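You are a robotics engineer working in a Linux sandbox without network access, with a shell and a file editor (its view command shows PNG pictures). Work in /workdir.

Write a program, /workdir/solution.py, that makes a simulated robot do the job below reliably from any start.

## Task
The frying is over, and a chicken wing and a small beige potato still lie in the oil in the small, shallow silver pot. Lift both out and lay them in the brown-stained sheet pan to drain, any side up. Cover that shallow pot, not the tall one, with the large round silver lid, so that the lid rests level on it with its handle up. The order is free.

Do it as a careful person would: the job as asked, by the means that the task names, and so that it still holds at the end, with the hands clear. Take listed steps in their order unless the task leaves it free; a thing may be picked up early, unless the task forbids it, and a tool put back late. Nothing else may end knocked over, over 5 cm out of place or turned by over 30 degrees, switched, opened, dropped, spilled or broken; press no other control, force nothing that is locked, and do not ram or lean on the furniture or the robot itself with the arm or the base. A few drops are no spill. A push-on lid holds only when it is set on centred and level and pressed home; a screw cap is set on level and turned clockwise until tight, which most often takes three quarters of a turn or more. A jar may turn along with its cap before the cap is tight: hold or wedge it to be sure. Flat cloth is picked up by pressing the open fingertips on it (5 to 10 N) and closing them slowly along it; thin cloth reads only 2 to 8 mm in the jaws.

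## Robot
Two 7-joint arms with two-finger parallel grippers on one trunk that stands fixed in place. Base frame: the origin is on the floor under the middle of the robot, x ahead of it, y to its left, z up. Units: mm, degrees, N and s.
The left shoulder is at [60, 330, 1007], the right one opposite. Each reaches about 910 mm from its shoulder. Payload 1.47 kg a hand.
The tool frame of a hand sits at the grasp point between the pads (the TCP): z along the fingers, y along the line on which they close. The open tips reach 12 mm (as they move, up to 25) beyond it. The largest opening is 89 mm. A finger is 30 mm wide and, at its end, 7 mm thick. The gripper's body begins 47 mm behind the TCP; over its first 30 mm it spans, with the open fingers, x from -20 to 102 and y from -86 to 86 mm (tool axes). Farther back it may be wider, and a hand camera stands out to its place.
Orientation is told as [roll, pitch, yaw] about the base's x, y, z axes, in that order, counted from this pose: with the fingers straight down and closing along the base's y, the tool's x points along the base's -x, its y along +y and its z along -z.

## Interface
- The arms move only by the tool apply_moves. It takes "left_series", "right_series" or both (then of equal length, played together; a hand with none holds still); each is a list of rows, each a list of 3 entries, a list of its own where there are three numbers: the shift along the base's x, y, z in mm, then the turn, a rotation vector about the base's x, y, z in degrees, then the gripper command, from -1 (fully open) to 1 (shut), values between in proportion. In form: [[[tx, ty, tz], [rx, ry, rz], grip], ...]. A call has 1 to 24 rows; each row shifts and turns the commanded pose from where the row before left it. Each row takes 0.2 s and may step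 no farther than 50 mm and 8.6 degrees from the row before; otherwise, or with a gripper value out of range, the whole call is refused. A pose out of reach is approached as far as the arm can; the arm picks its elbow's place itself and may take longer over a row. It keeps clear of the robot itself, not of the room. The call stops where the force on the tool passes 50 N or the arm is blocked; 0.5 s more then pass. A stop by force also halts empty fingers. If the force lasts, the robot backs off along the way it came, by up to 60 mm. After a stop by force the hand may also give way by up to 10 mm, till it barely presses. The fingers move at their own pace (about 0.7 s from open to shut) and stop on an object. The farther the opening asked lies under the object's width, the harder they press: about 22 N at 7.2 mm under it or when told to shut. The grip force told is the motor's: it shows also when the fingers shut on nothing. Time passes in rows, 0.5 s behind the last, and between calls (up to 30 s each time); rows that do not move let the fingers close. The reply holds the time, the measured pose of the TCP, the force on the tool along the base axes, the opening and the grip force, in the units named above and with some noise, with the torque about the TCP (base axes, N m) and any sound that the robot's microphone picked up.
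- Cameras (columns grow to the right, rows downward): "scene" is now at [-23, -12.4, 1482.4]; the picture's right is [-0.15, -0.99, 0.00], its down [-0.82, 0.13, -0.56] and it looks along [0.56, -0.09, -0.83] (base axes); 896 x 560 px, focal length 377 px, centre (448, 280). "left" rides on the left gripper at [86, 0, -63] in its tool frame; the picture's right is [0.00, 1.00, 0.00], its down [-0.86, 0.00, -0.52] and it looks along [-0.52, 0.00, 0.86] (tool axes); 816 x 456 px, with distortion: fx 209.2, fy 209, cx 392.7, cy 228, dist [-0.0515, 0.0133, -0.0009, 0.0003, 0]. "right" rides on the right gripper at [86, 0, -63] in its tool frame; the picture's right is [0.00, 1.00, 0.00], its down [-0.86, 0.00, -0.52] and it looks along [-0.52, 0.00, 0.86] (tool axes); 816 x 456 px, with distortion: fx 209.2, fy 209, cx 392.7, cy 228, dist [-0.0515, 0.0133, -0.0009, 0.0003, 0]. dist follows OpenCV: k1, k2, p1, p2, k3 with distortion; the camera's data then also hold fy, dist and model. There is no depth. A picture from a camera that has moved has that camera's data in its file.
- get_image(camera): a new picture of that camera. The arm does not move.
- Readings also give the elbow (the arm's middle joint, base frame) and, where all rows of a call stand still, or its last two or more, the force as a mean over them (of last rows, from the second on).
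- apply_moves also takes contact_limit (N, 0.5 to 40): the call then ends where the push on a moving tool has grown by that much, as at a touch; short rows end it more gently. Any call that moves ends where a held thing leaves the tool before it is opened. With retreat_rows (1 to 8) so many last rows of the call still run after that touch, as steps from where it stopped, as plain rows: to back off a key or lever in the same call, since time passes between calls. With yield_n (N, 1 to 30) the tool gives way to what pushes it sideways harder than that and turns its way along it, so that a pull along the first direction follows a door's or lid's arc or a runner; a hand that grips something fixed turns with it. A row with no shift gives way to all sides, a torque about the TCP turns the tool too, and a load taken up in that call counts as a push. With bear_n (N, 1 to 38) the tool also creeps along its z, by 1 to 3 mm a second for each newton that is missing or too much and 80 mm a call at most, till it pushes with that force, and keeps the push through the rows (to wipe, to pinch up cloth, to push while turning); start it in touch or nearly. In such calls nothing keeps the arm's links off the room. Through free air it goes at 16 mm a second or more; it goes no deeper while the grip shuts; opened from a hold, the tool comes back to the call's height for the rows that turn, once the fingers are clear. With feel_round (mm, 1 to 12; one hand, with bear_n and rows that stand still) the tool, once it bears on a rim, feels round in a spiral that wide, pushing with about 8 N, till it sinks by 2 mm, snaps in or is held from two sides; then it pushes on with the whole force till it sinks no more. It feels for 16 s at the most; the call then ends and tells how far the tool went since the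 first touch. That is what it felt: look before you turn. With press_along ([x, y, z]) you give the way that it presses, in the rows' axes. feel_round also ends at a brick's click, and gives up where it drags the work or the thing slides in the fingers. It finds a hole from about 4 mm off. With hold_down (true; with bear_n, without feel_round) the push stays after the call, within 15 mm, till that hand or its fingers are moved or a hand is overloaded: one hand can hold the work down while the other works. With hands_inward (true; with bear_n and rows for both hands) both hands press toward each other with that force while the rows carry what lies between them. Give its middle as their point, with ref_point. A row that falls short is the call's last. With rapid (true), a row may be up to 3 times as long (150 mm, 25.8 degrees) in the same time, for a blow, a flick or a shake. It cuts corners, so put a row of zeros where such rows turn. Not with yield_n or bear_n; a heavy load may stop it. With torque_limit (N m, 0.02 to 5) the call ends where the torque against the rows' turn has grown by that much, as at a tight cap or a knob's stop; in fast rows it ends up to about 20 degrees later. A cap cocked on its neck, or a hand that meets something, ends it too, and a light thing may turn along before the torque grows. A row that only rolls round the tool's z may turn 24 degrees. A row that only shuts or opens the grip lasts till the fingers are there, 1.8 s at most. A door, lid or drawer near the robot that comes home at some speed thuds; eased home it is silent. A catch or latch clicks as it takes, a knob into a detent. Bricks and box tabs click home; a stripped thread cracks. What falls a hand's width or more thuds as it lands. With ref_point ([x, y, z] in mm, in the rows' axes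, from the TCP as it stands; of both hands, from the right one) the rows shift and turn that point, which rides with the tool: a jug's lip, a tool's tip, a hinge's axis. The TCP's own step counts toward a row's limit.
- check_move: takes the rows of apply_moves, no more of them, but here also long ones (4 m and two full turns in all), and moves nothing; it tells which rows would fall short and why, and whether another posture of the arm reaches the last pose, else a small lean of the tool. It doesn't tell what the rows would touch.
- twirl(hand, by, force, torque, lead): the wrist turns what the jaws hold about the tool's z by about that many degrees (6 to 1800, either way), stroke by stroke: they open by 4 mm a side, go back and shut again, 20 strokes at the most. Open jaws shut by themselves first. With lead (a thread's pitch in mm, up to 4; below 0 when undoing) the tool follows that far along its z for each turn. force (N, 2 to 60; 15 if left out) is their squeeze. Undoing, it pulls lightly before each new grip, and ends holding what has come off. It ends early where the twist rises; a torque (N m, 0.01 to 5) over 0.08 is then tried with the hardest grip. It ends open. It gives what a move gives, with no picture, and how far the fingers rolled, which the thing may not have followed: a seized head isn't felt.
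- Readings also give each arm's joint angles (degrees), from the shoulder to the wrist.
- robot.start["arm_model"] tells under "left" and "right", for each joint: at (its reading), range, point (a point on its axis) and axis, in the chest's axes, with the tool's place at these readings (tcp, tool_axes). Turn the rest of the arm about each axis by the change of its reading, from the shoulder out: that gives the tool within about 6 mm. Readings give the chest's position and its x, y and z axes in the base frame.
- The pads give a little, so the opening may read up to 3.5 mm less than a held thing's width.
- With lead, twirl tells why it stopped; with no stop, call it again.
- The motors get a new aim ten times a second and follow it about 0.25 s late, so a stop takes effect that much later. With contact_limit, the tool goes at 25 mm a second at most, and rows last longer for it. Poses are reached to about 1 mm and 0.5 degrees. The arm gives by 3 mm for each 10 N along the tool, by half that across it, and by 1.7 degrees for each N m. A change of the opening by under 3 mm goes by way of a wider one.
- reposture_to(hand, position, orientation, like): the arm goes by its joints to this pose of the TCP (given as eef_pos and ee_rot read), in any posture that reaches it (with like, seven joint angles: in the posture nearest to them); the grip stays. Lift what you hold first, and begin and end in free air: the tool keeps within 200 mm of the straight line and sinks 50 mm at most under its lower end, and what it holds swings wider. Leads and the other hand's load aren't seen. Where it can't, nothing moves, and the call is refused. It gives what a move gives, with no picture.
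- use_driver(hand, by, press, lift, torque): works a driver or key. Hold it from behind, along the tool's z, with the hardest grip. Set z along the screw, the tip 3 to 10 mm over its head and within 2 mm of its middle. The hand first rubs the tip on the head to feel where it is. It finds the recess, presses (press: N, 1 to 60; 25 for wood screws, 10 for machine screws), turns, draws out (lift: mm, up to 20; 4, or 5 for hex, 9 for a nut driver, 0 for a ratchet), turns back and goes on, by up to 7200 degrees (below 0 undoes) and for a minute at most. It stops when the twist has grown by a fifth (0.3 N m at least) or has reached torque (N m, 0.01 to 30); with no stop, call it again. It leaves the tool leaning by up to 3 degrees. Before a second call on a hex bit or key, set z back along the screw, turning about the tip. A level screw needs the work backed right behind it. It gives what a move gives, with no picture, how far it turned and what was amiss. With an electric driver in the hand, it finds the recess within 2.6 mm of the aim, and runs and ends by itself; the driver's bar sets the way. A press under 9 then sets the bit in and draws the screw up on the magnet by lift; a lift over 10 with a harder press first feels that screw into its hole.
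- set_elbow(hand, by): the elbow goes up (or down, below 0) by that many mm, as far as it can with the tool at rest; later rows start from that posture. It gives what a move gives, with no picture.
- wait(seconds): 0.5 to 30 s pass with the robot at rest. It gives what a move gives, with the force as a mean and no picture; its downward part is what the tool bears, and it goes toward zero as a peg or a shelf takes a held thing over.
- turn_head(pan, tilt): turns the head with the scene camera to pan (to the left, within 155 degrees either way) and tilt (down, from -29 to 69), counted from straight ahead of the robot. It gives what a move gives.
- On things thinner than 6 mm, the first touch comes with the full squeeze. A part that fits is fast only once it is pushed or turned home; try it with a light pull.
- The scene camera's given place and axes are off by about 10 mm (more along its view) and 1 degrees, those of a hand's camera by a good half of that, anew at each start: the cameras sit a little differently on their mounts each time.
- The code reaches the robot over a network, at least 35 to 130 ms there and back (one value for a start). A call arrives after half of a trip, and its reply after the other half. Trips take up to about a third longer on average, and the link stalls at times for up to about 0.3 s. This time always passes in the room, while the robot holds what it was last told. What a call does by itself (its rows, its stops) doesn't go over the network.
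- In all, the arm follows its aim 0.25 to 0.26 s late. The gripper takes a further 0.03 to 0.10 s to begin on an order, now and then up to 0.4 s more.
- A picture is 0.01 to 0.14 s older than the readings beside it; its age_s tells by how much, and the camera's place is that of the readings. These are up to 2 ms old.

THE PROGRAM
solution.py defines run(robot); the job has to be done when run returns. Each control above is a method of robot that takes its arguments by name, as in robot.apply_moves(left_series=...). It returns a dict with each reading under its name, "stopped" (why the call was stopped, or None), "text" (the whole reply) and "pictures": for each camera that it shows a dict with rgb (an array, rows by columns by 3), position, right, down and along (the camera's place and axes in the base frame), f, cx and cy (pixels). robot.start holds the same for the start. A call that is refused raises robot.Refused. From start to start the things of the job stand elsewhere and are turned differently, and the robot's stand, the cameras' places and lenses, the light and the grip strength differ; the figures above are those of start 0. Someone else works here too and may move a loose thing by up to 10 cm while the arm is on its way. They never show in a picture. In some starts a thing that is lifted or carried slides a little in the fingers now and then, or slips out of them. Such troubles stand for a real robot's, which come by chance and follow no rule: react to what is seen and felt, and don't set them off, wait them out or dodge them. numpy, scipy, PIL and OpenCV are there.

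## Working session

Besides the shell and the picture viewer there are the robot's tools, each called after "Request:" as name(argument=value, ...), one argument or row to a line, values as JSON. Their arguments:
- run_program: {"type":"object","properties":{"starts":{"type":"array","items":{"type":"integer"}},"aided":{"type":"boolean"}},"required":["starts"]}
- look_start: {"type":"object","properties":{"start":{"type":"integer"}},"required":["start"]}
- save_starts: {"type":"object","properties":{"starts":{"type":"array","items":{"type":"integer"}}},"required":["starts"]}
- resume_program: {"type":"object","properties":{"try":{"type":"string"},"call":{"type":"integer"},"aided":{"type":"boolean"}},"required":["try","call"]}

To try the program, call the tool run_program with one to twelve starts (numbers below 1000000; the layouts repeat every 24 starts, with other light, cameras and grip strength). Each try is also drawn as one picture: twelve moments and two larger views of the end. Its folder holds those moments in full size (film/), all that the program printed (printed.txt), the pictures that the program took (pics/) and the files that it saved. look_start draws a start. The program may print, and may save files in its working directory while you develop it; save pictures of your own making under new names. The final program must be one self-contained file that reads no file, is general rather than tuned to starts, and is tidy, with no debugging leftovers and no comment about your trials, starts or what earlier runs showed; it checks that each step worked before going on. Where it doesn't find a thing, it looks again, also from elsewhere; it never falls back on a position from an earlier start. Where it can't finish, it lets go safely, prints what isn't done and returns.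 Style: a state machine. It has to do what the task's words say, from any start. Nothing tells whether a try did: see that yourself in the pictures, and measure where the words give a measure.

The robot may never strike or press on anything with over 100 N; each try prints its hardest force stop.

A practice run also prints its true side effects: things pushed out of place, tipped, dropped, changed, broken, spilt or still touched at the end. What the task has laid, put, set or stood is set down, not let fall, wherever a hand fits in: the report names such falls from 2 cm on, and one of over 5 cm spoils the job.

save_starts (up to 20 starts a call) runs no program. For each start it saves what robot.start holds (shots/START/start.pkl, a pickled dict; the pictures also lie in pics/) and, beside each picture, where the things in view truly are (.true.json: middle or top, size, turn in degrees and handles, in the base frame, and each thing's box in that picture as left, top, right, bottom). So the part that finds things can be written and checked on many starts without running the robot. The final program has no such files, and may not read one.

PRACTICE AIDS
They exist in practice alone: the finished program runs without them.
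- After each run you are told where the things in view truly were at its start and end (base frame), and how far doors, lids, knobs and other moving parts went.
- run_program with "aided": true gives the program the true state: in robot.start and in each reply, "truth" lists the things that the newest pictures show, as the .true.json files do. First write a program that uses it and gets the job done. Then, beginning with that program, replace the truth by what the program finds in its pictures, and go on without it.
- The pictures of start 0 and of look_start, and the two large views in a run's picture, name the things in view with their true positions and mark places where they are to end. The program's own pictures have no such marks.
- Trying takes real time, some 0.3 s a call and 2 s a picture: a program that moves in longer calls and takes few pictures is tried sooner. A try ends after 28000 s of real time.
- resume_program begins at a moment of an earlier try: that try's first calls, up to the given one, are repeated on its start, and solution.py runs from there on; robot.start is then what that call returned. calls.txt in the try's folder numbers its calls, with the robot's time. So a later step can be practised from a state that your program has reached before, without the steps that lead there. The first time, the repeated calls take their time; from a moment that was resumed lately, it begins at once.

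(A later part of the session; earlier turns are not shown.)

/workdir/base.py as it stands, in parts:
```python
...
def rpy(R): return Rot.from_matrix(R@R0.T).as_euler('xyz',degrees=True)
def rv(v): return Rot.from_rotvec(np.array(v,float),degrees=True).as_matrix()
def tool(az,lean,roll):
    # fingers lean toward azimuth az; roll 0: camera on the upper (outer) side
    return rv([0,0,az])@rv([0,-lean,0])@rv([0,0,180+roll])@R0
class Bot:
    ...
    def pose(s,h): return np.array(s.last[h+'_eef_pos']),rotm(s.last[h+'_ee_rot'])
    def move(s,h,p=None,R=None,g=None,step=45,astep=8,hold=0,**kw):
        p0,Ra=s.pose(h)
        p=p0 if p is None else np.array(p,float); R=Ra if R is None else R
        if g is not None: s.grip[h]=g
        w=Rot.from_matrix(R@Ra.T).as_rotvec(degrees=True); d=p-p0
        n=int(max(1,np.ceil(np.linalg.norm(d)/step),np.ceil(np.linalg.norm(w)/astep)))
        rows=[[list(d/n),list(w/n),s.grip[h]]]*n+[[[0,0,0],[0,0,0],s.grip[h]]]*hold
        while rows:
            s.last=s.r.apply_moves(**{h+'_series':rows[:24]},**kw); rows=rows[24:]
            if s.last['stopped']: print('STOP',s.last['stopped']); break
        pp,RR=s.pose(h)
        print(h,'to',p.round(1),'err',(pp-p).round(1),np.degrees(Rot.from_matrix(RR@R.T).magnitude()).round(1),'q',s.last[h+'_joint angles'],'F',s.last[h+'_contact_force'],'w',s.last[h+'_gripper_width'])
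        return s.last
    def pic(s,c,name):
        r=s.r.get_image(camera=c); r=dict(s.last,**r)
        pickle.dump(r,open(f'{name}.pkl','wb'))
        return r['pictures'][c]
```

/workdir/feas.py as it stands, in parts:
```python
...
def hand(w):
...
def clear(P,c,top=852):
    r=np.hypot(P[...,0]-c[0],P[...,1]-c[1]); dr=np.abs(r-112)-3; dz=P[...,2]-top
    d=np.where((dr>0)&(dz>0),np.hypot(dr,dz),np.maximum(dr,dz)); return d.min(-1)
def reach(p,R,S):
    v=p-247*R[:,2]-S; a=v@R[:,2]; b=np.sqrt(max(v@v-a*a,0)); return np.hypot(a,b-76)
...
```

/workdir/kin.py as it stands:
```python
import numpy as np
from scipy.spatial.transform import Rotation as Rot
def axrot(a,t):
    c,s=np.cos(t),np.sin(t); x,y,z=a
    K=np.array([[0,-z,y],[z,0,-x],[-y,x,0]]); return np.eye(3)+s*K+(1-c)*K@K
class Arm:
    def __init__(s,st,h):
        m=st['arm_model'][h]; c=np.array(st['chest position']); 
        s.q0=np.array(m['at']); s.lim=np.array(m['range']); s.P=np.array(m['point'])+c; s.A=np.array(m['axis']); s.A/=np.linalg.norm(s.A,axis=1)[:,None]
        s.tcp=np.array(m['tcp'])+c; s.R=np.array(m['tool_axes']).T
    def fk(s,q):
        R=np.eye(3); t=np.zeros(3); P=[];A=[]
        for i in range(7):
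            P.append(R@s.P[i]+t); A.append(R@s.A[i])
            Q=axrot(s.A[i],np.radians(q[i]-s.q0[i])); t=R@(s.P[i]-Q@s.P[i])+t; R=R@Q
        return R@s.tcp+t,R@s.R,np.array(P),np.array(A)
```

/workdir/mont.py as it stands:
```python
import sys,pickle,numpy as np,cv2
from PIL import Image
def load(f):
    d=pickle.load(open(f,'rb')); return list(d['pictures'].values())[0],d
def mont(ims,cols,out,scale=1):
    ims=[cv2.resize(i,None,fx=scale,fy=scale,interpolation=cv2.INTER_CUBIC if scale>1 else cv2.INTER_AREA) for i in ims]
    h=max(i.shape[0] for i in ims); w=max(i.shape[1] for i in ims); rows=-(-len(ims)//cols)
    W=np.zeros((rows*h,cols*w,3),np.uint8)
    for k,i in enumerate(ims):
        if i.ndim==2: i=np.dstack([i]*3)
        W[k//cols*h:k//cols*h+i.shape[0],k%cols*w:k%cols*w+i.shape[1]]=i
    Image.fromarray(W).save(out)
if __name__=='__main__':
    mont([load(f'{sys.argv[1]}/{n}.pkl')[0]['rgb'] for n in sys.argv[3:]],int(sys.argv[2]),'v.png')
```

```bash
cd /workdir; cat > feas2.py <<'E'
from feas import *
from scipy.optimize import differential_evolution as de
HH={w:hand(w) for w in (36,48,56,64,72,80,88)}
SPH=np.array([[-30,773,17],[-18,773,18.5],[-5,771,16],[10,768,12],[25,765,8],[38,764,10]])
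def ev(x,w,pot,u,v,S,off=-44,depth=5,maxdev=40):
    lean,daz,roll,s,e=x
    c=np.r_[pot,0]+off*u; G=c+s*v+[0,0,773]
    az0=np.degrees(np.arctan2(*(G-S)[1::-1])); R=tool(az0+daz,lean,roll); y=R[:,1]
    p=G-R[:,2]*(HH[36][1]-depth)+e*y*(1 if y@u>0 else -1)
    low=min((HH[k][0]@R[2]).min() for k in HH if k<=w)+p[2]; up=max(0,758-low); p=p+[0,0,up]
    cl=min(clear(HH[k][0]@R.T+p,pot) for k in (36,56,w) if k<=w)
    C=c-SPH[:,:1]*v+SPH[:,1:2]*[0,0,1]; L=(C-p)@R
    dx=np.maximum(np.abs(L[:,0])-15,0); dy=w/2-np.abs(L[:,1]); dz=np.maximum(L[:,2]-HH[w][1],0)
    gap=(np.where((dx>0)|(dz>0),np.sqrt(dx**2+np.maximum(dy,0)**2+dz**2),dy)-SPH[:,2]).min()
    dev=np.degrees(np.arcsin(abs(y@v))); rc=reach(p,R,S)
    Lg=(G-p)@R; dd=HH[36][1]-Lg[2]
    pen=max(0,rc-640)+max(0,dev-maxdev)+max(0,depth-1-dd)*3+max(0,abs(Lg[0])-6)
    return min(cl,gap*1.5)-pen,dict(cl=round(cl,1),gap=round(gap,1),dev=round(dev),rc=round(rc),up=round(up,1),dd=round(dd,1))
for name,pot,yaw,S in [('2',(771,-573),-45,-1),('0',(806,-537),-45,-1),('1',(842,-431),-45,-1),('4',(850,440),0,1),('14',(912,-290),-45,-1),('14-45',(867,-292),-45,-1)]:
    S=np.array([60,330*S,1007]); u=rv([0,0,yaw])[:,0]; v=rv([0,0,yaw])[:,1]
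    for depth,maxdev in((5,20),(5,40),(-3,40)):
      w=88
      r=de(lambda x:-ev(x,w,pot,u,v,S,depth=depth,maxdev=maxdev)[0],[(0,45),(-100,100),(-180,180),(8,22),(0,28)],popsize=12,maxiter=40,seed=1,polish=False)
      print(name,depth,maxdev,round(-r.fun,1),r.x.round(),ev(r.x,w,pot,u,v,S,depth=depth,maxdev=maxdev)[1])
E
time python3 feas2.py | sed 's/np.float64//g'
```

```text
2 5 20 10.6 [ 17.  77. -37.   9.  17.] {'cl': (10.9), 'gap': (7.2), 'dev': 20, 'rc': 639, 'up': (0.8), 'dd': (4.2)}
2 5 40 13.9 [ 19.  83. -65.  14.   4.] {'cl': (13.9), 'gap': (15.8), 'dev': 40, 'rc': 640, 'up': (1.0), 'dd': (4.1)}
2 -3 40 18.2 [ 18.  78. -60.  21.  13.] {'cl': (18.2), 'gap': (13.6), 'dev': 40, 'rc': 640, 'up': 0, 'dd': (-3.0)}
0 5 20 6.2 [ 21.  60. -23.  12.  22.] {'cl': (6.4), 'gap': (4.2), 'dev': 20, 'rc': 640, 'up': (1.1), 'dd': (4.0)}
0 5 40 9.0 [ 17.  61. -45.  14.  14.] {'cl': (9.1), 'gap': (6.3), 'dev': 40, 'rc': 640, 'up': (0.7), 'dd': (4.3)}
0 -3 40 11.0 [ 28.  57. 134.  10.   3.] {'cl': (11.0), 'gap': (11.4), 'dev': 40, 'rc': 607, 'up': 0, 'dd': (-3.0)}
1 5 20 5.0 [ 23.  48. -19.  17.  23.] {'cl': (5.1), 'gap': (3.6), 'dev': 19, 'rc': 640, 'up': (1.1), 'dd': (4.0)}
1 5 40 6.3 [ 19.  43. -28.  20.  20.] {'cl': (6.3), 'gap': (4.8), 'dev': 32, 'rc': 639, 'up': (1.1), 'dd': (4.0)}
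1 -3 40 11.1 [ 28.  50. 134.   8.   1.] {'cl': (11.1), 'gap': (11.4), 'dev': 39, 'rc': 612, 'up': 0, 'dd': (-3.0)}
4 5 20 -1.8 [14. 22. 74. 15. 19.] {'cl': (-1.7), 'gap': (7.2), 'dev': 15, 'rc': 640, 'up': 0, 'dd': (5.0)}
4 5 40 -0.9 [ 23.  53. 169.   9.  20.] {'cl': (-0.9), 'gap': (0.9), 'dev': 38, 'rc': 638, 'up': 0, 'dd': (5.0)}
4 -3 40 -1.7 [ 12. -15.  73.  21.   9.] {'cl': (-1.7), 'gap': (18.1), 'dev': 21, 'rc': 636, 'up': 0, 'dd': (-3.0)}
14 5 20 -2.6 [ 39. -28. -90.  11.  21.] {'cl': (-2.6), 'gap': (3.8), 'dev': 17, 'rc': 639, 'up': 0, 'dd': (5.0)}
14 5 40 -2.5 [ 37. -16.  26.  15.  19.] {'cl': (-2.5), 'gap': (3.1), 'dev': 33, 'rc': 624, 'up': 0, 'dd': (5.0)}
14 -3 40 1.8 [ 32.  21. 154.  19.  20.] {'cl': (1.8), 'gap': (9.9), 'dev': 39, 'rc': 640, 'up': (0.5), 'dd': (-3.4)}
14-45 5 20 2.9 [ 25.  33. -14.  18.  24.] {'cl': (2.9), 'gap': (2.5), 'dev': 19, 'rc': 640, 'up': (0.9), 'dd': (4.2)}
14-45 5 40 2.5 [ 22.  20. 156.  12.  19.] {'cl': (4.1), 'gap': (2.6), 'dev': 41, 'rc': 626, 'up': (1.2), 'dd': (3.8)}
14-45 -3 40 11.3 [ 28.  40. 133.   9.   0.] {'cl': (11.3), 'gap': (10.0), 'dev': 40, 'rc': 620, 'up': 0, 'dd': (-3.0)}
real	0m12.831s
user	0m12.855s
sys	0m0.084s
```

```bash
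cd /workdir; cat >> kin.py <<'E'
    def ik(s,p,R,q=None):
        d=p-s.P[0]; az=np.degrees(np.arctan2(d[1],d[0])); sg=np.sign(s.A[0][2])
        ref=np.array([az*sg,20,0,80,0,70,0.])
        q=ref.copy() if q is None else np.array(q,float)
        for i in range(200):
            pp,RR,P,A=s.fk(q)
            e=np.r_[(p-pp)/300,Rot.from_matrix(R@RR.T).as_rotvec()]
            J=np.r_[np.cross(A,pp-P).T/300,A.T]
            Ji=J.T@np.linalg.inv(J@J.T+1e-3*np.eye(6))
            dq=Ji@e
            if i<150: dq+=(np.eye(7)-Ji@J)@np.radians([0,0,-q[2],0,0,0,0])*.5
            dq*=min(1,.3/np.abs(dq).max())
            q=np.clip(q+np.degrees(dq),s.lim[:,0]+3,s.lim[:,1]-3); q[3]=max(q[3],25)
            if np.abs(dq).max()<1e-4: break
        return q,np.linalg.norm(e)*300
E
cat >> base.py <<'E'
def tr(b,n):
    for t in b.last['truth']:
        if n in t['name']: return t
def repost(b,arm,h,p,R):
    q,e=arm.ik(np.array(p,float),R)
    b.last=b.r.reposture_to(hand=h,position=list(map(float,p)),orientation=list(rpy(R)),like=list(q))
    print('repost',q.round(),round(e,1),b.last[h+'_joint angles'],b.last[h+'_eef_pos'],b.last['stopped'],b.last['t'])
def gw(w): return 1-2*w/88.7
E
cat > body.py <<'E'
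def run(robot):
    b=Bot(robot); h='left'; arm=Arm(robot.start,h); arr=Arm(robot.start,'right')
    repost(b,arr,'right',[200,-650,1150],tool(-65,0,0))
    repost(b,arm,h,[500,400,1150],tool(8,15,0)); b.pic(h,'a0'); b.pic('scene','s0')
    b.move(h,[790,432,960],tool(8,30,0)); b.pic(h,'a1')
    R=tool(8,38,-10); G=np.array([899,436,773.]); p=G-R[:,2]*15+[0,0,3]
    b.move(h,p+[-20,0,120],R,g=gw(68)); b.pic(h,'a2')
    b.move(h,p+[-5,0,30],R); b.move(h,p,R,contact_limit=4); b.pic(h,'a3')
    b.move(h,g=1,hold=4); print(b.last[h+'_grip_force']); b.pic(h,'a4')
    b.move(h,p+[-20,0,130],R,step=25); b.pic(h,'a5')
    print(robot.wait(seconds=1)[h+'_contact_force'])
    R=tool(45,20,0); b.move(h,[620,650,900],R); b.move(h,[500,740,830],R); b.pic(h,'a6')
    b.move(h,[500,740,770],R,contact_limit=2); b.move(h,g=gw(65),hold=3); b.move(h,[500,740,900],R);b.pic(h,'a7'); print(tr(b,'potato'))
    R=tool(8,18,0); T=np.array([806-4,455,790.]); p=T-R[:,2]*25
    b.move(h,p+[-10,0,130],R,g=1); b.pic(h,'a8'); print(tr(b,'wing'))
    b.move(h,p+[0,0,15],R); b.move(h,p-[0,0,10],R,contact_limit=2); b.pic(h,'a9')
    r=robot.apply_moves(**{h+'_series':[[[4,0,0],[0,0,0],1]]*10},bear_n=2); b.last=r; print(r['text']); b.pic(h,'a10');print(tr(b,'wing'))
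    b.move(h,b.pose(h)[0]+[-20,0,130],R); b.pic(h,'a11'); print(tr(b,'wing'))
E
cat base.py kin.py body.py > solution.py
```

```text
(no output)
```

Request:
run_program(
  starts=[4],
  aided=true,
)

```text
start 4: the program ran to its end; ended at 43 s after 32 calls; force stops 0; side effects: none; picture: runs/006_start4/film.png
truly, at the start (base frame, mm): stained sheet pan top [408.0, 758.0, 755.0], turned -90.0 degrees; new potato middle [899.0, 436.0, 771.0], turned -90.0 degrees; pot lid middle [442.0, 305.0, 775.0], turned -56.0 degrees; shallow fry pot middle [850.0, 440.0, 802.0], turned 0.0 degrees; stained sheet pan middle [408.0, 758.0, 765.0], turned -89.0 degrees
truly, at the end (base frame, mm): chicken wing middle [838.0, 436.0, 771.0], turned -86.0 degrees; stained sheet pan top [408.0, 758.0, 755.0], turned -90.0 degrees; new potato middle [498.0, 734.0, 771.0], turned -45.0 degrees; pot lid middle [442.0, 305.0, 775.0], turned -56.0 degrees; shallow fry pot middle [850.0, 440.0, 802.0], turned 0.0 degrees; gas lighter middle [1162.0, 489.0, 763.0], turned 0.0 degrees
truly, parts that move: yellow lighter trigger slides from 0 (shut) to 9 (open) mm: -0 at the start, -0 to -0 on the way, -0 at the end
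 1.8] 0.1 q [-32.0, 24.7, -10.8, 116.2, 9.3, 19.8, -4.3] F [0.0, 0.6, -0.8] w 50.6
STOP stopped in row 2 (left hand): the force on the tool changed by as much as was asked; the commanded pose now lies on the row's line, as far along as the tool got
left to [500. 740. 770.] err [ 0.4 -0.6 22.4] 0.1 q [-33.4, 29.5, -8.9, 116.4, 11.1, 14.6, -5.6] F [1.0, 0.0, 0.3] w 50.6
left to [500.4 739.4 792.4] err [-1.9  0.7 -0.4] 0.1 q [-33.7, 29.4, -8.8, 116.6, 11.2, 14.5, -5.8] F [0.1, 0.2, 0.5] w 66.0
left to [500. 740. 900.] err [-1.9  1.2  0. ] 0.1 q [-30.2, 17.4, -13.5, 114.0, 6.3, 29.1, -2.3] F [-0.4, 1.2, -0.1] w 66.0
{'name': 'new potato', 'centre': [498.0, 734.0, 771.0], 'size': [52.0, 40.0, 34.0], 'yaw': -45.0, 'tilt': 15, 'foot_top_z': [748.0, 795.0]}
left to [784.3 453.9 943.8] err [ 1.7 -1.6  0.3] 0.4 q [-10.1, 43.1, 0.6, 64.4, 0.4, 54.7, -2.1] F [0.5, 0.4, 1.4] w 0.0
None
left to [794.3 453.9 828.8] err [-0.6  1.5  3.2] 0.3 q [-10.2, 51.0, 0.5, 69.6, 0.4, 41.1, -2.4] F [0.2, -0.4, -0.4] w 0.0
STOP stopped in row 1 (left hand): the force on the tool changed by as much as was asked; the commanded pose now lies on the row's line, as far along as the tool got
left to [794.3 453.9 803.8] err [ 1.  -1.3  7.7] 0.3 q [-9.7, 53.1, 0.2, 69.4, 0.4, 39.4, -1.6] F [0.0, -0.3, 0.7] w 0.0
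t: 41.2
left_eef_pos: [834.2, 452.4, 813.5]
left_ee_rot: [0.0, 18.1, -171.7]
left_contact_force: [-1.1, 0.2, 2.1]
left_wrist_torque: [-0.02, 0.03, -0.01]
left_gripper_width: 0.0
left_grip_force: 18.6
left_joint angles: [-9.0, 65.5, 0.0, 46.5, 0.2, 49.9, -0.9]
left_elbow: [343.5, 373.3, 1082.5]
right_eef_pos: [200.0, -649.9, 1150.0]
right_ee_rot: [-0.2, 0.1, 115.2]
right_contact_force: [-0.7, -0.2, 0.0]
right_wrist_torque: [-0.01, -0.02, -0.03]
right_gripper_width: 88.7
right_grip_force: 0.0
right_joint angles: [-64.9, -22.6, -1.2, 108.9, -0.2, 93.6, -1.2]
right_elbow: [34.4, -270.5, 1297.6]
left joints allow a turn about the tool's z of: [190.0, -190.0]
chest position: [-0.0, 0.0, 1006.9]
chest axes: [[1.0, 0.0, 0.0001], [0.0, 1.0, 0.0], [-0.0001, 0.0, 1.0]]
head pan, tilt: [27.9, 48.9]
{'name': 'chicken wing', 'centre': [838.0, 436.0, 771.0], 'size': [95.0, 37.0, 33.0], 'yaw': -86.0, 'tilt': 23, 'foot_top_z': [748.0, 794.0]}
left to [814.2 452.4 943.5] err [-0.8  3.2 -4.2] 0.6 q [-9.6, 53.1, 0.1, 47.8, 0.3, 61.5, -1.9] F [-0.8, 0.1, -1.4] w 0.0
{'name': 'chicken wing', 'centre': [838.0, 436.0, 771.0], 'size': [95.0, 37.0, 33.0], 'yaw': -86.0, 'tilt': 23, 'foot_top_z': [748.0, 794.0]}
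```

```bash
cd /workdir; head -16 runs/006_start4/printed.txt | cut -c1-200; python3 -c "
from mont import *
mont([load(f'runs/006_start4/{n}.pkl')[0]['rgb'][:456] for n in 's0 a0 a1 a3 a5 a7 a9 a10 a11'.split()],3,'v.png',.7)"
```

```text
repost [-66. -22.   0. 109.   0.  94.  -1.] 0.0 [-65.1, -22.6, -1.1, 109.0, -0.2, 93.6, -1.2] [199.1, -649.9, 1150.0] None 3.5
repost [ -9. -17.  -0. 109.   0.  73.  -1.] 0.0 [-11.4, -17.2, 1.8, 109.0, 1.0, 73.1, -1.9] [500.2, 400.3, 1150.0] None 7.0
left to [790. 432. 960.] err [-0.4  0.2  0.7] 0.0 q [-9.3, 33.8, 1.7, 82.9, -1.7, 33.4, 1.0] F [0.3, -0.5, 0.0] w 88.9
left to [869.9 434.7 907.8] err [-0.7 -0.7 -2.2] 0.1 q [-9.0, 52.7, 2.6, 64.9, -4.8, 24.6, -6.4] F [0.1, 0.3, 0.1] w 67.9
left to [884.9 434.7 817.8] err [0.8 0.6 2. ] 0.1 q [-8.5, 65.4, 2.1, 56.3, -4.9, 20.2, -6.2] F [0.6, -0.2, 0.3] w 67.9
left to [889.9 434.7 787.8] err [-0.2  0.9 -0.8] 0.2 q [-8.3, 70.8, 1.9, 51.8, -4.8, 19.3, -6.2] F [-0.2, -0.4, -0.3] w 67.9
left to [889.7 435.6 787. ] err [-0.1 -0.2 -0.1] 0.0 q [-8.3, 70.8, 1.9, 51.8, -4.8, 19.3, -6.2] F [0.6, 0.2, 0.8] w 50.6
22.0
left to [869.9 434.7 917.8] err [-2.2 -1.9  0.6] 0.4 q [-8.6, 51.4, 2.2, 64.8, -4.7, 26.2, -6.3] F [1.1, -0.3, -0.7] w 50.6
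[-0.9, -0.6, -0.7]
left to [620. 650. 900.] err [ 4.5 -0.3 -2.7] 0.1 q [-15.4, 26.6, -14.6, 101.0, 0.8, 33.9, 17.0] F [0.0, -0.5, -0.3] w 50.6
left to [500. 740. 830.] err [-0.5  0.8  1.8] 0.1 q [-32.0, 24.7, -10.8, 116.2, 9.3, 19.8, -4.3] F [0.0, 0.6, -0.8] w 50.6
STOP stopped in row 2 (left hand): the force on the tool changed by as much as was asked; the commanded pose now lies on the row's line, as far along as the tool got
left to [500. 740. 770.] err [ 0.4 -0.6 22.4] 0.1 q [-33.4, 29.5, -8.9, 116.4, 11.1, 14.6, -5.6] F [1.0, 0.0, 0.3] w 50.6
left to [500.4 739.4 792.4] err [-1.9  0.7 -0.4] 0.1 q [-33.7, 29.4, -8.8, 116.6, 11.2, 14.5, -5.8] F [0.1, 0.2, 0.5] w 66.0
left to [500. 740. 900.] err [-1.9  1.2  0. ] 0.1 q [-30.2, 17.4, -13.5, 114.0, 6.3, 29.1, -2.3] F [-0.4, 1.2, -0.1] w 66.0
```

View /workdir/v.png

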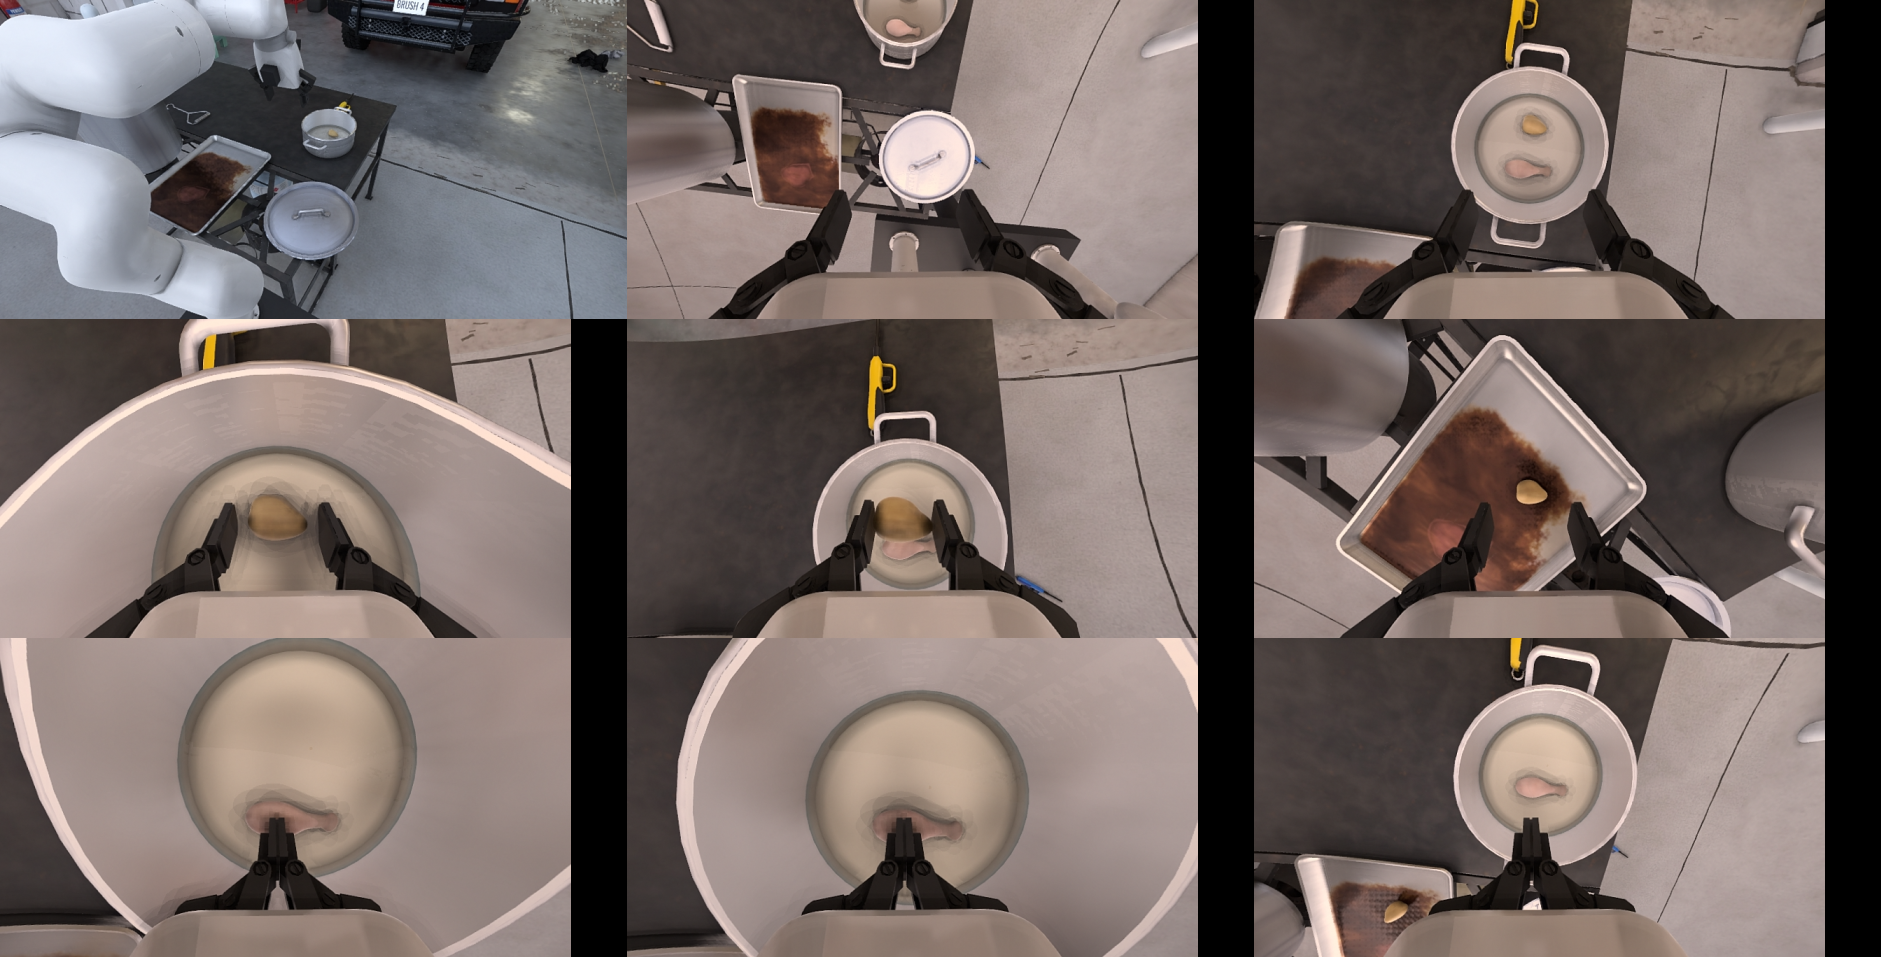

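```bash
cd /workdir; cat > f3.py <<'E'
exec(open('feas2.py').read().split("for name,pot")[0])
for name,pot,yaw,S in [('1',(842,-431),-45,-1),('4',(850,440),0,1)]:
    S=np.array([60,330*S,1007]); u=rv([0,0,yaw])[:,0]; v=rv([0,0,yaw])[:,1]
    for off in (-12,0,15,30):
     for w in (64,88):
      r=de(lambda x:-ev(x,w,pot,u,v,S,off,7,20)[0],[(0,45),(-60,60),(-110,110),(12,20),(0,14)],popsize=12,maxiter=40,seed=1,polish=False)
      print(name,off,w,round(-r.fun,1),r.x.round(),ev(r.x,w,pot,u,v,S,off,7,20)[1])
E
python3 f3.py | sed 's/np.float64//g'
cat > body.py <<'E'
def run(robot):
    b=Bot(robot); h='left'; b.grip[h]=1
    R=tool(8,18,0); T=np.array([838-4,452,790.]); p=T-R[:,2]*25
    b.move(h,p+[0,0,15],R); b.move(h,p-[0,0,10],R,contact_limit=2)
    r=robot.apply_moves(**{h+'_series':[[[3,0,0],[0,0,4],1]]*8},bear_n=2); b.last=r; print(r[h+'_contact_force'],tr(b,'wing'))
    b.move(h,b.pose(h)[0]+[-20,0,130],b.pose(h)[1],g=1); b.pic(h,'a0'); t=b.r.get_image(camera=h)['truth']; b.last['truth']=t; w=tr(b,'wing'); print(w)
    v=-rv([0,0,w['yaw']])[:,0]; G=np.array(w['centre'])+15*v; G[2]=773
    z=tool(20,24,0)[:,2]; y=np.cross([0,0,1],v); y-=z*(y@z); y/=np.linalg.norm(y)
    if np.cross(y,z)[2]<0: y=-y
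    R=np.array([np.cross(y,z),y,z]).T; p=G-z*16; up=np.array([0,0,1])-y*y[2]
    b.move(h,p+up*120,R,g=gw(62)); b.move(h,p+up*35,R); b.move(h,p,R,contact_limit=3); b.pic(h,'a1')
    b.move(h,g=1,hold=4);  b.move(h,p+up*130,R,step=25); b.pic(h,'a2')
    R=rv([0,0,45])@R; b.move(h,[620,650,900],R); b.move(h,[430,760,830],R)
    b.move(h,[430,760,770],R,contact_limit=2); b.move(h,g=gw(60),hold=3); b.move(h,[430,760,930],R);b.pic(h,'a3')
    R=tool(34,24,0); G=np.array([442,305,792.]); p=G-R[:,2]*10
    b.move(h,p+[0,0,130],R,g=gw(45)); b.move(h,p+[0,0,30],R); b.move(h,p-[0,0,20],R,contact_limit=3); b.pic(h,'a4')
    b.move(h,b.pose(h)[0]+[0,0,4],R); print(robot.wait(seconds=1)[h+'_contact_force']); b.move(h,g=1,hold=5); p=b.pose(h)[0]; b.move(h,p+[0,0,60],R,step=15)
    r=robot.wait(seconds=1); print(r[h+'_contact_force'],r[h+'_wrist_torque']); b.pic(h,'a5');b.pic('scene','a6')
    Q=rv([0,0,-26]); R=Q@R; d=Q@(p-G); 
    b.move(h,np.array([560,350,930])+d,R); b.move(h,np.array([850,440,930])+d,R); b.move(h,np.array([850,440,930])+d,R); b.pic(h,'a7');b.pic('scene','a8')
    b.move(h,np.array([850,440,870])+d,R,contact_limit=4);r=robot.wait(seconds=1); print(r[h+'_contact_force'],r[h+'_wrist_torque'])
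    b.move(h,g=gw(45),hold=3); b.move(h,b.pose(h)[0]+[-40,0,100],R); b.pic(h,'a9'); b.move(h,[500,500,1100],R); b.pic('scene','a10')
E
cat base.py kin.py body.py > solution.py
```

```text
1 -12 64 14.5 [25. 40. -9. 20.  2.] {'cl': (14.5), 'gap': (9.7), 'dev': 18, 'rc': 640, 'up': 0, 'dd': (7.0)}
1 -12 88 15.4 [25. 35. -4. 20. 14.] {'cl': (15.4), 'gap': (11.1), 'dev': 20, 'rc': 640, 'up': 0, 'dd': (7.0)}
1 0 64 19.4 [24. 31. 14. 20.  1.] {'cl': (19.4), 'gap': (12.9), 'dev': 8, 'rc': 640, 'up': 0, 'dd': (7.0)}
1 0 88 19.4 [25. 24. 15. 19. 13.] {'cl': (19.4), 'gap': (13.0), 'dev': 13, 'rc': 640, 'up': 0, 'dd': (7.0)}
1 15 64 19.9 [26. 25. 20. 20.  0.] {'cl': (21.2), 'gap': (13.3), 'dev': 9, 'rc': 640, 'up': (1.1), 'dd': (6.0)}
1 15 88 25.2 [26. 14. 35. 20.  9.] {'cl': (25.2), 'gap': (16.9), 'dev': 6, 'rc': 640, 'up': (0.9), 'dd': (6.2)}
1 30 64 15.9 [27. 15. 19. 20.  0.] {'cl': (17.1), 'gap': (11.4), 'dev': 20, 'rc': 640, 'up': (1.6), 'dd': (5.6)}
1 30 88 21.8 [27. -5. 40. 18.  6.] {'cl': (25.5), 'gap': (17.4), 'dev': 20, 'rc': 640, 'up': (2.5), 'dd': (4.8)}
4 -12 64 7.0 [25. 39. 37. 18.  9.] {'cl': (7.0), 'gap': (4.7), 'dev': 8, 'rc': 640, 'up': (1.0), 'dd': (6.1)}
4 -12 88 2.7 [  23.   28. -104.   20.   14.] {'cl': (2.7), 'gap': (8.5), 'dev': 20, 'rc': 640, 'up': 0, 'dd': (7.0)}
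4 0 64 13.1 [ 20.   5. -84.  16.   3.] {'cl': (13.1), 'gap': (8.7), 'dev': 19, 'rc': 640, 'up': (0.8), 'dd': (6.2)}
4 0 88 11.5 [ 24.  14. -91.  20.  14.] {'cl': (11.7), 'gap': (8.5), 'dev': 20, 'rc': 640, 'up': 0, 'dd': (7.0)}
4 15 64 9.7 [ 24.  -6. -85.  19.   1.] {'cl': (16.2), 'gap': (10.8), 'dev': 8, 'rc': 640, 'up': (3.5), 'dd': (3.8)}
4 15 88 19.8 [ 27.  -6. -75.  12.  12.] {'cl': (19.8), 'gap': (13.3), 'dev': 17, 'rc': 640, 'up': (0.8), 'dd': (6.3)}
4 30 64 2.6 [ 29.  -8. -90.  20.   2.] {'cl': (13.2), 'gap': (8.9), 'dev': 0, 'rc': 640, 'up': (5.2), 'dd': (2.5)}
4 30 88 15.8 [ 32.  -9. -83.  16.  14.] {'cl': (17.4), 'gap': (11.5), 'dev': 7, 'rc': 640, 'up': (1.7), 'dd': (5.5)}
```

Request:
resume_program(
  try="006_start4",
  call=31,
  aided=true,
)

```text
start 4: the program ran to its end; ended at 101 s after 42 calls; force stops 0; side effects: none; picture: runs/007_start4/film.png
truly, at the start (base frame, mm): stained sheet pan top [408.0, 758.0, 755.0], turned -90.0 degrees; new potato middle [899.0, 436.0, 771.0], turned -90.0 degrees; pot lid middle [442.0, 305.0, 775.0], turned -56.0 degrees; shallow fry pot middle [850.0, 440.0, 802.0], turned 0.0 degrees; stained sheet pan middle [408.0, 758.0, 765.0], turned -89.0 degrees
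truly, at the end (base frame, mm): chicken wing middle [446.0, 758.0, 771.0], turned -48.0 degrees; stained sheet pan top [408.0, 758.0, 755.0], turned -90.0 degrees; new potato middle [499.0, 735.0, 771.0], turned -48.0 degrees; pot lid middle [442.0, 305.0, 775.0], turned -56.0 degrees; shallow fry pot middle [850.0, 440.0, 802.0], turned 0.0 degrees; stained sheet pan middle [408.0, 758.0, 765.0], turned -89.0 degrees
truly, parts that move: yellow lighter trigger slides from 0 (shut) to 9 (open) mm: -0 at the start, -0 to -0 on the way, -0 at the end
 22.5, -33.7, 127.0, 14.8, 11.8, 76.2] F [-0.6, 1.2, -0.5] w 28.0
STOP stopped in row 2 (left hand): the force on the tool changed by as much as was asked; the commanded pose now lies on the row's line, as far along as the tool got
left to [430. 760. 770.] err [ 0.5 -0.4 29.1] 0.4 q [-17.9, 26.8, -27.9, 126.5, 18.6, 7.4, 73.6] F [0.1, 0.3, 0.8] w 28.0
left to [430.5 759.6 799.1] err [-0.8  0.4  0.3] 0.8 q [-18.4, 26.7, -27.7, 126.1, 18.6, 8.4, 73.3] F [0.4, -0.5, 0.3] w 60.0
left to [430. 760. 930.] err [ 0.3  2.4 -2.1] 0.5 q [-3.2, 11.3, -45.8, 122.9, 1.8, 26.0, 83.5] F [0.2, -0.2, -0.1] w 60.0
left to [438.6 302.7 931.1] err [-1.8 -2.1  0.9] 0.2 q [27.5, -27.2, -16.0, 153.2, -37.8, 42.0, 72.4] F [1.2, -0.1, 0.2] w 44.9
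left to [438.6 302.7 831.1] err [0.4 0.1 0.5] 0.2 q [20.0, -9.6, -14.8, 157.1, -54.0, 21.5, 88.2] F [0.5, 0.3, 0.0] w 44.9
STOP stopped in row 1 (left hand): the force on the tool changed by as much as was asked; the commanded pose now lies on the row's line, as far along as the tool got
left to [438.6 302.7 781.1] err [-0.8 -0.3 38.5] 0.2 q [18.9, -7.2, -14.4, 157.0, -57.5, 19.5, 91.7] F [0.0, -0.6, 0.8] w 44.9
left to [437.8 302.4 823.6] err [ 1.4 -0.2  0.1] 0.4 q [19.2, -7.9, -14.6, 157.0, -56.3, 19.8, 89.9] F [-0.5, -0.3, 0.0] w 44.9
[-0.6, 0.2, -0.2]
left to [439.2 302.2 823.7] err [-0.1 -0.2 -0.1] 0.5 q [18.9, -7.9, -14.3, 157.1, -57.8, 19.7, 91.4] F [1.3, 0.2, 0.5] w 0.1
left to [439.1 302.  883.6] err [-0.9  0.9  0.4] 0.2 q [23.0, -20.0, -14.7, 156.5, -42.4, 31.7, 76.8] F [-0.4, -0.7, 0.6] w 0.1
[0.1, 0.5, 0.3] [-0.02, 0.0, -0.03]
left to [556.1 348.6 961.6] err [-0.1  0.4 -3.6] 0.1 q [33.2, -9.8, -34.5, 136.1, -16.8, 28.9, 19.0] F [0.5, -0.5, -0.7] w 0.1
left to [846.1 438.6 961.6] err [ 1.  -2.8  3.9] 0.1 q [1.8, 59.7, -27.2, 37.9, 26.2, 61.8, -7.3] F [-0.9, -0.3, 0.2] w 0.1
left to [846.1 438.6 961.6] err [-0.6  0.3  0.5] 0.4 q [1.5, 59.7, -27.0, 38.2, 26.3, 62.0, -7.7] F [0.7, 0.5, 0.3] w 0.1
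left to [846.1 438.6 901.6] err [-0.2  2.2  0.7] 0.0 q [3.8, 59.3, -26.0, 49.4, 27.2, 51.5, -10.3] F [-1.5, -0.3, 0.0] w 0.1
[-0.3, -0.8, -0.1] [-0.03, 0.01, -0.03]
left to [845.9 440.8 902.3] err [0.1 0.4 0.4] 0.1 q [3.8, 59.3, -26.0, 49.4, 27.2, 51.5, -10.3] F [0.2, 0.2, 0.3] w 44.6
left to [ 806.   441.2 1002.7] err [-0.6 -0.4 -1.4] 0.1 q [7.4, 44.1, -28.2, 60.4, 24.0, 56.0, -10.9] F [-0.3, -0.3, 0.5] w 44.6
left to [ 500.  500. 1100.] err [ 0.4 -0.5  1.2] 0.2 q [17.0, -23.9, -33.9, 122.5, -11.5, 53.9, -4.5] F [-0.6, -0.3, -0.2] w 44.6
```

```bash
cd /workdir; head -14 runs/007_start4/printed.txt | cut -c1-200; python3 -c "
from mont import *
mont([load(f'runs/007_start4/{n}.pkl')[0]['rgb'][60:400,200:600] for n in 'a0 a1 a2 a3 a4'.split()],5,'v.png',1)"
```

```text
left to [826.3 450.9 828.8] err [ 2.3 -2.7  8.7] 0.8 q [-8.8, 60.5, 0.0, 51.9, 0.4, 48.9, -0.7] F [0.5, 0.9, 1.7] w 0.2
STOP stopped in row 1 (left hand): the force on the tool changed by as much as was asked; the commanded pose now lies on the row's line, as far along as the tool got
left to [826.3 450.9 803.8] err [-0.5 -0.6  5.3] 0.3 q [-9.2, 62.6, 0.2, 52.3, 0.5, 47.3, -1.5] F [-0.5, 0.0, 0.0] w 0.2
[-1.0, 0.6, 1.9] None
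left to [822.9 449.8 939.6] err [ 0.6  1.7 -1.9] 0.1 q [-4.6, 60.9, -7.8, 34.4, 0.2, 68.2, 22.5] F [-0.1, 0.4, -0.4] w 0.2
{'name': 'chicken wing', 'centre': [856.0, 432.0, 771.0], 'size': [95.0, 37.0, 33.0], 'yaw': -91.0, 'tilt': 23, 'foot_top_z': [748.0, 794.0]}
left to [808.6 448.2 890.7] err [ 0.  -1.  -0.7] 0.3 q [3.2, 48.0, -17.0, 69.6, 10.5, 40.7, 75.0] F [0.3, 0.6, 0.7] w 62.4
left to [838.  445.8 817.7] err [-1.2  0.   1.9] 0.3 q [1.2, 61.0, -15.7, 57.9, 11.4, 39.4, 76.3] F [-0.9, -0.1, 0.7] w 62.1
STOP stopped in row 1 (left hand): the force on the tool changed by as much as was asked; the commanded pose now lies on the row's line, as far along as the tool got
left to [850.1 444.8 787.6] err [-1.8  0.7  3.3] 0.4 q [0.2, 67.2, -15.2, 51.3, 11.4, 39.3, 76.4] F [0.3, -1.1, 2.5] w 62.4
left to [848.3 445.5 790.9] err [ 0.6 -0.5 -1.9] 0.5 q [-0.2, 67.6, -14.9, 50.7, 11.7, 39.5, 76.2] F [0.3, -0.8, -0.3] w 31.1
left to [805.1 448.5 899.3] err [-2.9 -0.4 -0.1] 0.1 q [3.7, 45.7, -17.5, 72.1, 10.4, 40.2, 74.5] F [0.2, 0.2, -0.4] w 30.2
left to [620. 650. 900.] err [ 5.8  0.  -0.3] 0.3 q [8.1, 32.7, -39.8, 100.1, 7.7, 35.1, 103.1] F [0.8, 0.4, -0.8] w 29.3
left to [430. 760. 830.] err [-0.6 -1.4  1.6] 0.3 q [-13.1, 22.5, -33.7, 127.0, 14.8, 11.8, 76.2] F [-0.6, 1.2, -0.5] w 28.0
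```

View /workdir/v.png

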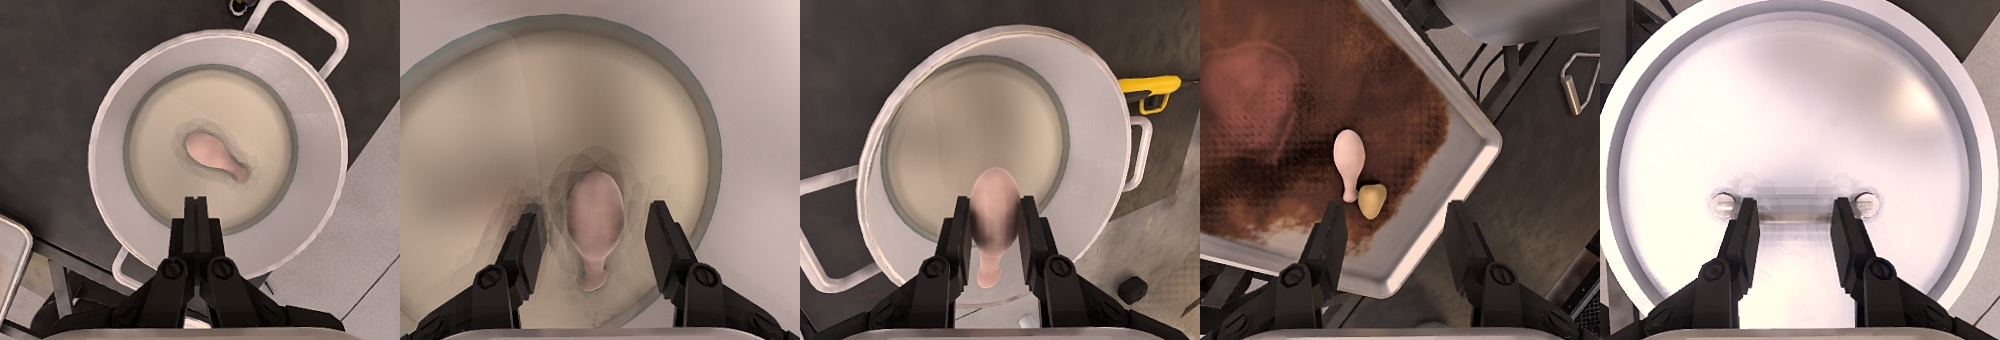

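```bash
cd /workdir; python3 - <<'E'
s=open('body.py').read()
s=s.replace("+15*v","+19*v").replace("b.move(h,g=1,hold=4);  b.move(h,p+up*130","b.move(h,g=gw(41),hold=3); b.move(h,p-up*10,R,contact_limit=3); b.move(h,b.pose(h)[0]+[0,0,1],R); b.move(h,g=1,hold=4);  b.move(h,p+up*130")
s=s.replace("[430,760,","[400,790,").replace("tool(34,24,0)","tool(-56,24,0)").replace("rv([0,0,-26])","rv([0,0,64])")
open('body.py','w').write(s)
s=open('base.py').read()
s=s.replace("print('STOP',s.last['stopped'])","print('STOP',s.last['stopped'][:70])").replace("'q',s.last[h+'_joint angles']","'q',*np.round(s.last[h+'_joint angles']).astype(int)")
open('base.py','w').write(s)
E
cat base.py kin.py body.py > solution.py
```

```text
(no output)
```

Request:
resume_program(
  try="006_start4",
  call=31,
  aided=true,
)

```text
start 4: the program ran to its end; ended at 106 s after 45 calls; force stops 1, the hardest at 50 N; side effects: none; picture: runs/008_start4/film.png
truly, at the start (base frame, mm): stained sheet pan top [408.0, 758.0, 755.0], turned -90.0 degrees; new potato middle [899.0, 436.0, 771.0], turned -90.0 degrees; pot lid middle [442.0, 305.0, 775.0], turned -56.0 degrees; shallow fry pot middle [850.0, 440.0, 802.0], turned 0.0 degrees; stained sheet pan middle [408.0, 758.0, 765.0], turned -89.0 degrees
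truly, at the end (base frame, mm): chicken wing middle [421.0, 789.0, 771.0], turned -25.0 degrees; stained sheet pan top [408.0, 758.0, 755.0], turned -90.0 degrees; new potato middle [498.0, 734.0, 771.0], turned -45.0 degrees; pot lid middle [850.0, 440.0, 875.0], turned 8.0 degrees; shallow fry pot middle [850.0, 440.0, 802.0], turned 0.0 degrees; stained sheet pan middle [408.0, 758.0, 765.0], turned -89.0 degrees
truly, parts that move: yellow lighter trigger slides from 0 (shut) to 9 (open) mm: -0 at the start, -0 to -0 on the way, -0 at the end; thermometer spring clip turns from -8 (shut) to 30 (open) degrees: -5.7 at the start, -5.7 to -5.7 on the way, -5.7 at the end
.6
left to [842.3 454.3 789.3] err [1.1 0.7 0. ] 0.3 q -12 65 7 54 -17 38 -69 F [0.8, 0.4, -0.4] w 40.6
left to [843.4 455.  789.3] err [ 0.  -0.1 -0.1] 0.0 q -12 65 7 54 -17 38 -69 F [0.9, 0.1, 0.2] w 31.0
left to [799.  439.1 896.1] err [0.9 1.8 0.6] 0.1 q -13 44 8 74 -17 40 -68 F [0.0, -0.2, -0.6] w 31.0
left to [620. 650. 900.] err [ 2.4 -1.1 -0.4] 0.5 q -18 26 -9 101 -18 36 -38 F [-0.5, 1.1, -0.7] w 31.0
left to [400. 790. 830.] err [-0.4 -1.9  1.4] 0.5 q -44 19 -10 126 -12 11 -66 F [-0.5, -0.3, -0.5] w 31.0
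STOP stopped in row 2 (left hand): the force on the tool changed by as much
left to [400. 790. 770.] err [ 0.8  0.9 19.7] 0.3 q -45 26 -9 126 -12 6 -65 F [0.1, -0.1, 1.4] w 31.1
left to [400.8 790.9 789.7] err [-1.6  0.6  0.2] 0.1 q -45 26 -9 126 -12 6 -65 F [0.5, -0.2, -0.4] w 59.6
left to [400. 790. 930.] err [-0.2  1.1  0. ] 0.1 q -46 8 -6 122 -9 26 -70 F [0.3, 0.8, 0.7] w 59.6
left to [439.7 308.4 931.1] err [-0.1 -0.1  0.1] 0.5 q -15 -23 8 149 34 47 -86 F [-0.7, 0.3, 0.8] w 44.6
left to [439.7 308.4 831.1] err [-1.4 -0.1 -1.9] 0.3 q -9 -7 7 154 49 29 -100 F [-0.6, 0.6, -0.5] w 44.6
STOP stopped in row 2 (left hand): the force on the tool changed by as much
left to [439.7 308.4 781.1] err [-0.  -1.3 10.1] 0.3 q -8 1 8 153 59 23 -110 F [0.4, -0.8, 1.3] w 44.6
left to [439.7 307.1 795.2] err [-0.4  0.1 -0.9] 0.3 q -8 0 7 153 58 24 -110 F [-0.8, 1.0, -0.4] w 44.6
[0.5, 0.3, 0.1]
left to [439.3 307.2 794.3] err [-0.1  0.5  0.1] 0.1 q -8 0 7 153 58 24 -110 F [-0.2, 0.2, 0.2] w 7.4
left to [439.2 307.7 854.4] err [-1.8  0.5  0.3] 0.3 q -10 -12 7 154 43 33 -95 F [0.1, -0.2, -2.8] w 7.4
[-0.2, -0.3, -3.9] [0.01, 0.02, -0.01]
left to [556.3 348.7 932.4] err [ 0.9 -1.6  1.7] 0.7 q -30 -6 29 138 0 24 7 F [0.0, -1.7, -3.7] w 7.4
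left to [846.3 438.7 932.4] err [ 0.4 -0.2 -2.2] 0.2 q -17 58 21 45 -21 55 8 F [-0.7, -1.0, -2.7] w 7.4
left to [846.3 438.7 932.4] err [ 0.7  0.  -0.6] 0.5 q -17 58 21 46 -22 55 8 F [0.6, -0.3, -3.0] w 7.4
STOP stopped in row 2 (left hand): the force on the tool changed by as much
left to [846.3 438.7 872.4] err [ 0.3  1.2 22.1] 0.5 q -18 58 21 51 -22 49 8 F [0.6, 0.9, -2.6] w 7.4
[-0.1, -0.4, -1.2] [-0.03, -0.12, -0.06]
left to [846.6 439.9 894.5] err [ 0.  -0.7 -0.2] 0.4 q -18 59 20 50 -22 49 8 F [0.4, -0.1, 0.2] w 44.9
left to [806.6 439.2 994.3] err [-0.6  0.8  2.1] 0.2 q -21 43 22 61 -18 54 8 F [-0.1, -0.1, -0.3] w 44.9
left to [ 500.  500. 1100.] err [-0.8 -2.3 -2.5] 0.3 q -46 -21 19 123 17 54 -26 F [-0.1, 0.8, 0.7] w 44.9
```

```bash
cd /workdir; sed -n 7,26p runs/008_start4/printed.txt | cut -c1-200; python3 -c "
from mont import *
mont([load(f'runs/008_start4/{n}.pkl')[0]['rgb'][:456,100:700] for n in 'a2 a4 a5 a7 a8 a9'.split()],3,'v.png',.8)"
```

```text
left to [802.5 440.4 887.8] err [-0.2 -1.7 -2.3] 0.3 q -13 45 8 73 -17 39 -67 F [0.6, -0.9, 0.1] w 62.0
STOP stopped in row 2 (left hand): the force on the tool passed its limit a
left to [832.2 451.2 816.8] err [-9.  -2.9 21. ] 0.9 q -13 55 8 64 -17 40 -69 F [0.0, 0.4, -0.6] w 66.2
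STOP stopped in row 1 (left hand): the force on the tool changed by as much
left to [844.4 455.6 787.6] err [-19.   -6.3  48.3] 0.6 q -13 56 8 63 -17 40 -68 F [1.8, -0.2, 1.9] w 62.2
left to [825.4 449.3 835.9] err [-1.4 -0.7 -0.2] 0.1 q -13 55 8 64 -17 39 -68 F [0.8, 0.9, 0.4] w 40.6
STOP stopped in row 2 (left hand): the force on the tool changed by as much
left to [847.9 456.9 779.3] err [-5.6 -2.6  9. ] 0.2 q -12 65 7 53 -17 39 -69 F [-0.5, 0.3, 1.1] w 40.6
left to [842.3 454.3 789.3] err [1.1 0.7 0. ] 0.3 q -12 65 7 54 -17 38 -69 F [0.8, 0.4, -0.4] w 40.6
left to [843.4 455.  789.3] err [ 0.  -0.1 -0.1] 0.0 q -12 65 7 54 -17 38 -69 F [0.9, 0.1, 0.2] w 31.0
left to [799.  439.1 896.1] err [0.9 1.8 0.6] 0.1 q -13 44 8 74 -17 40 -68 F [0.0, -0.2, -0.6] w 31.0
left to [620. 650. 900.] err [ 2.4 -1.1 -0.4] 0.5 q -18 26 -9 101 -18 36 -38 F [-0.5, 1.1, -0.7] w 31.0
left to [400. 790. 830.] err [-0.4 -1.9  1.4] 0.5 q -44 19 -10 126 -12 11 -66 F [-0.5, -0.3, -0.5] w 31.0
STOP stopped in row 2 (left hand): the force on the tool changed by as much
left to [400. 790. 770.] err [ 0.8  0.9 19.7] 0.3 q -45 26 -9 126 -12 6 -65 F [0.1, -0.1, 1.4] w 31.1
left to [400.8 790.9 789.7] err [-1.6  0.6  0.2] 0.1 q -45 26 -9 126 -12 6 -65 F [0.5, -0.2, -0.4] w 59.6
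left to [400. 790. 930.] err [-0.2  1.1  0. ] 0.1 q -46 8 -6 122 -9 26 -70 F [0.3, 0.8, 0.7] w 59.6
left to [439.7 308.4 931.1] err [-0.1 -0.1  0.1] 0.5 q -15 -23 8 149 34 47 -86 F [-0.7, 0.3, 0.8] w 44.6
left to [439.7 308.4 831.1] err [-1.4 -0.1 -1.9] 0.3 q -9 -7 7 154 49 29 -100 F [-0.6, 0.6, -0.5] w 44.6
STOP stopped in row 2 (left hand): the force on the tool changed by as much
```

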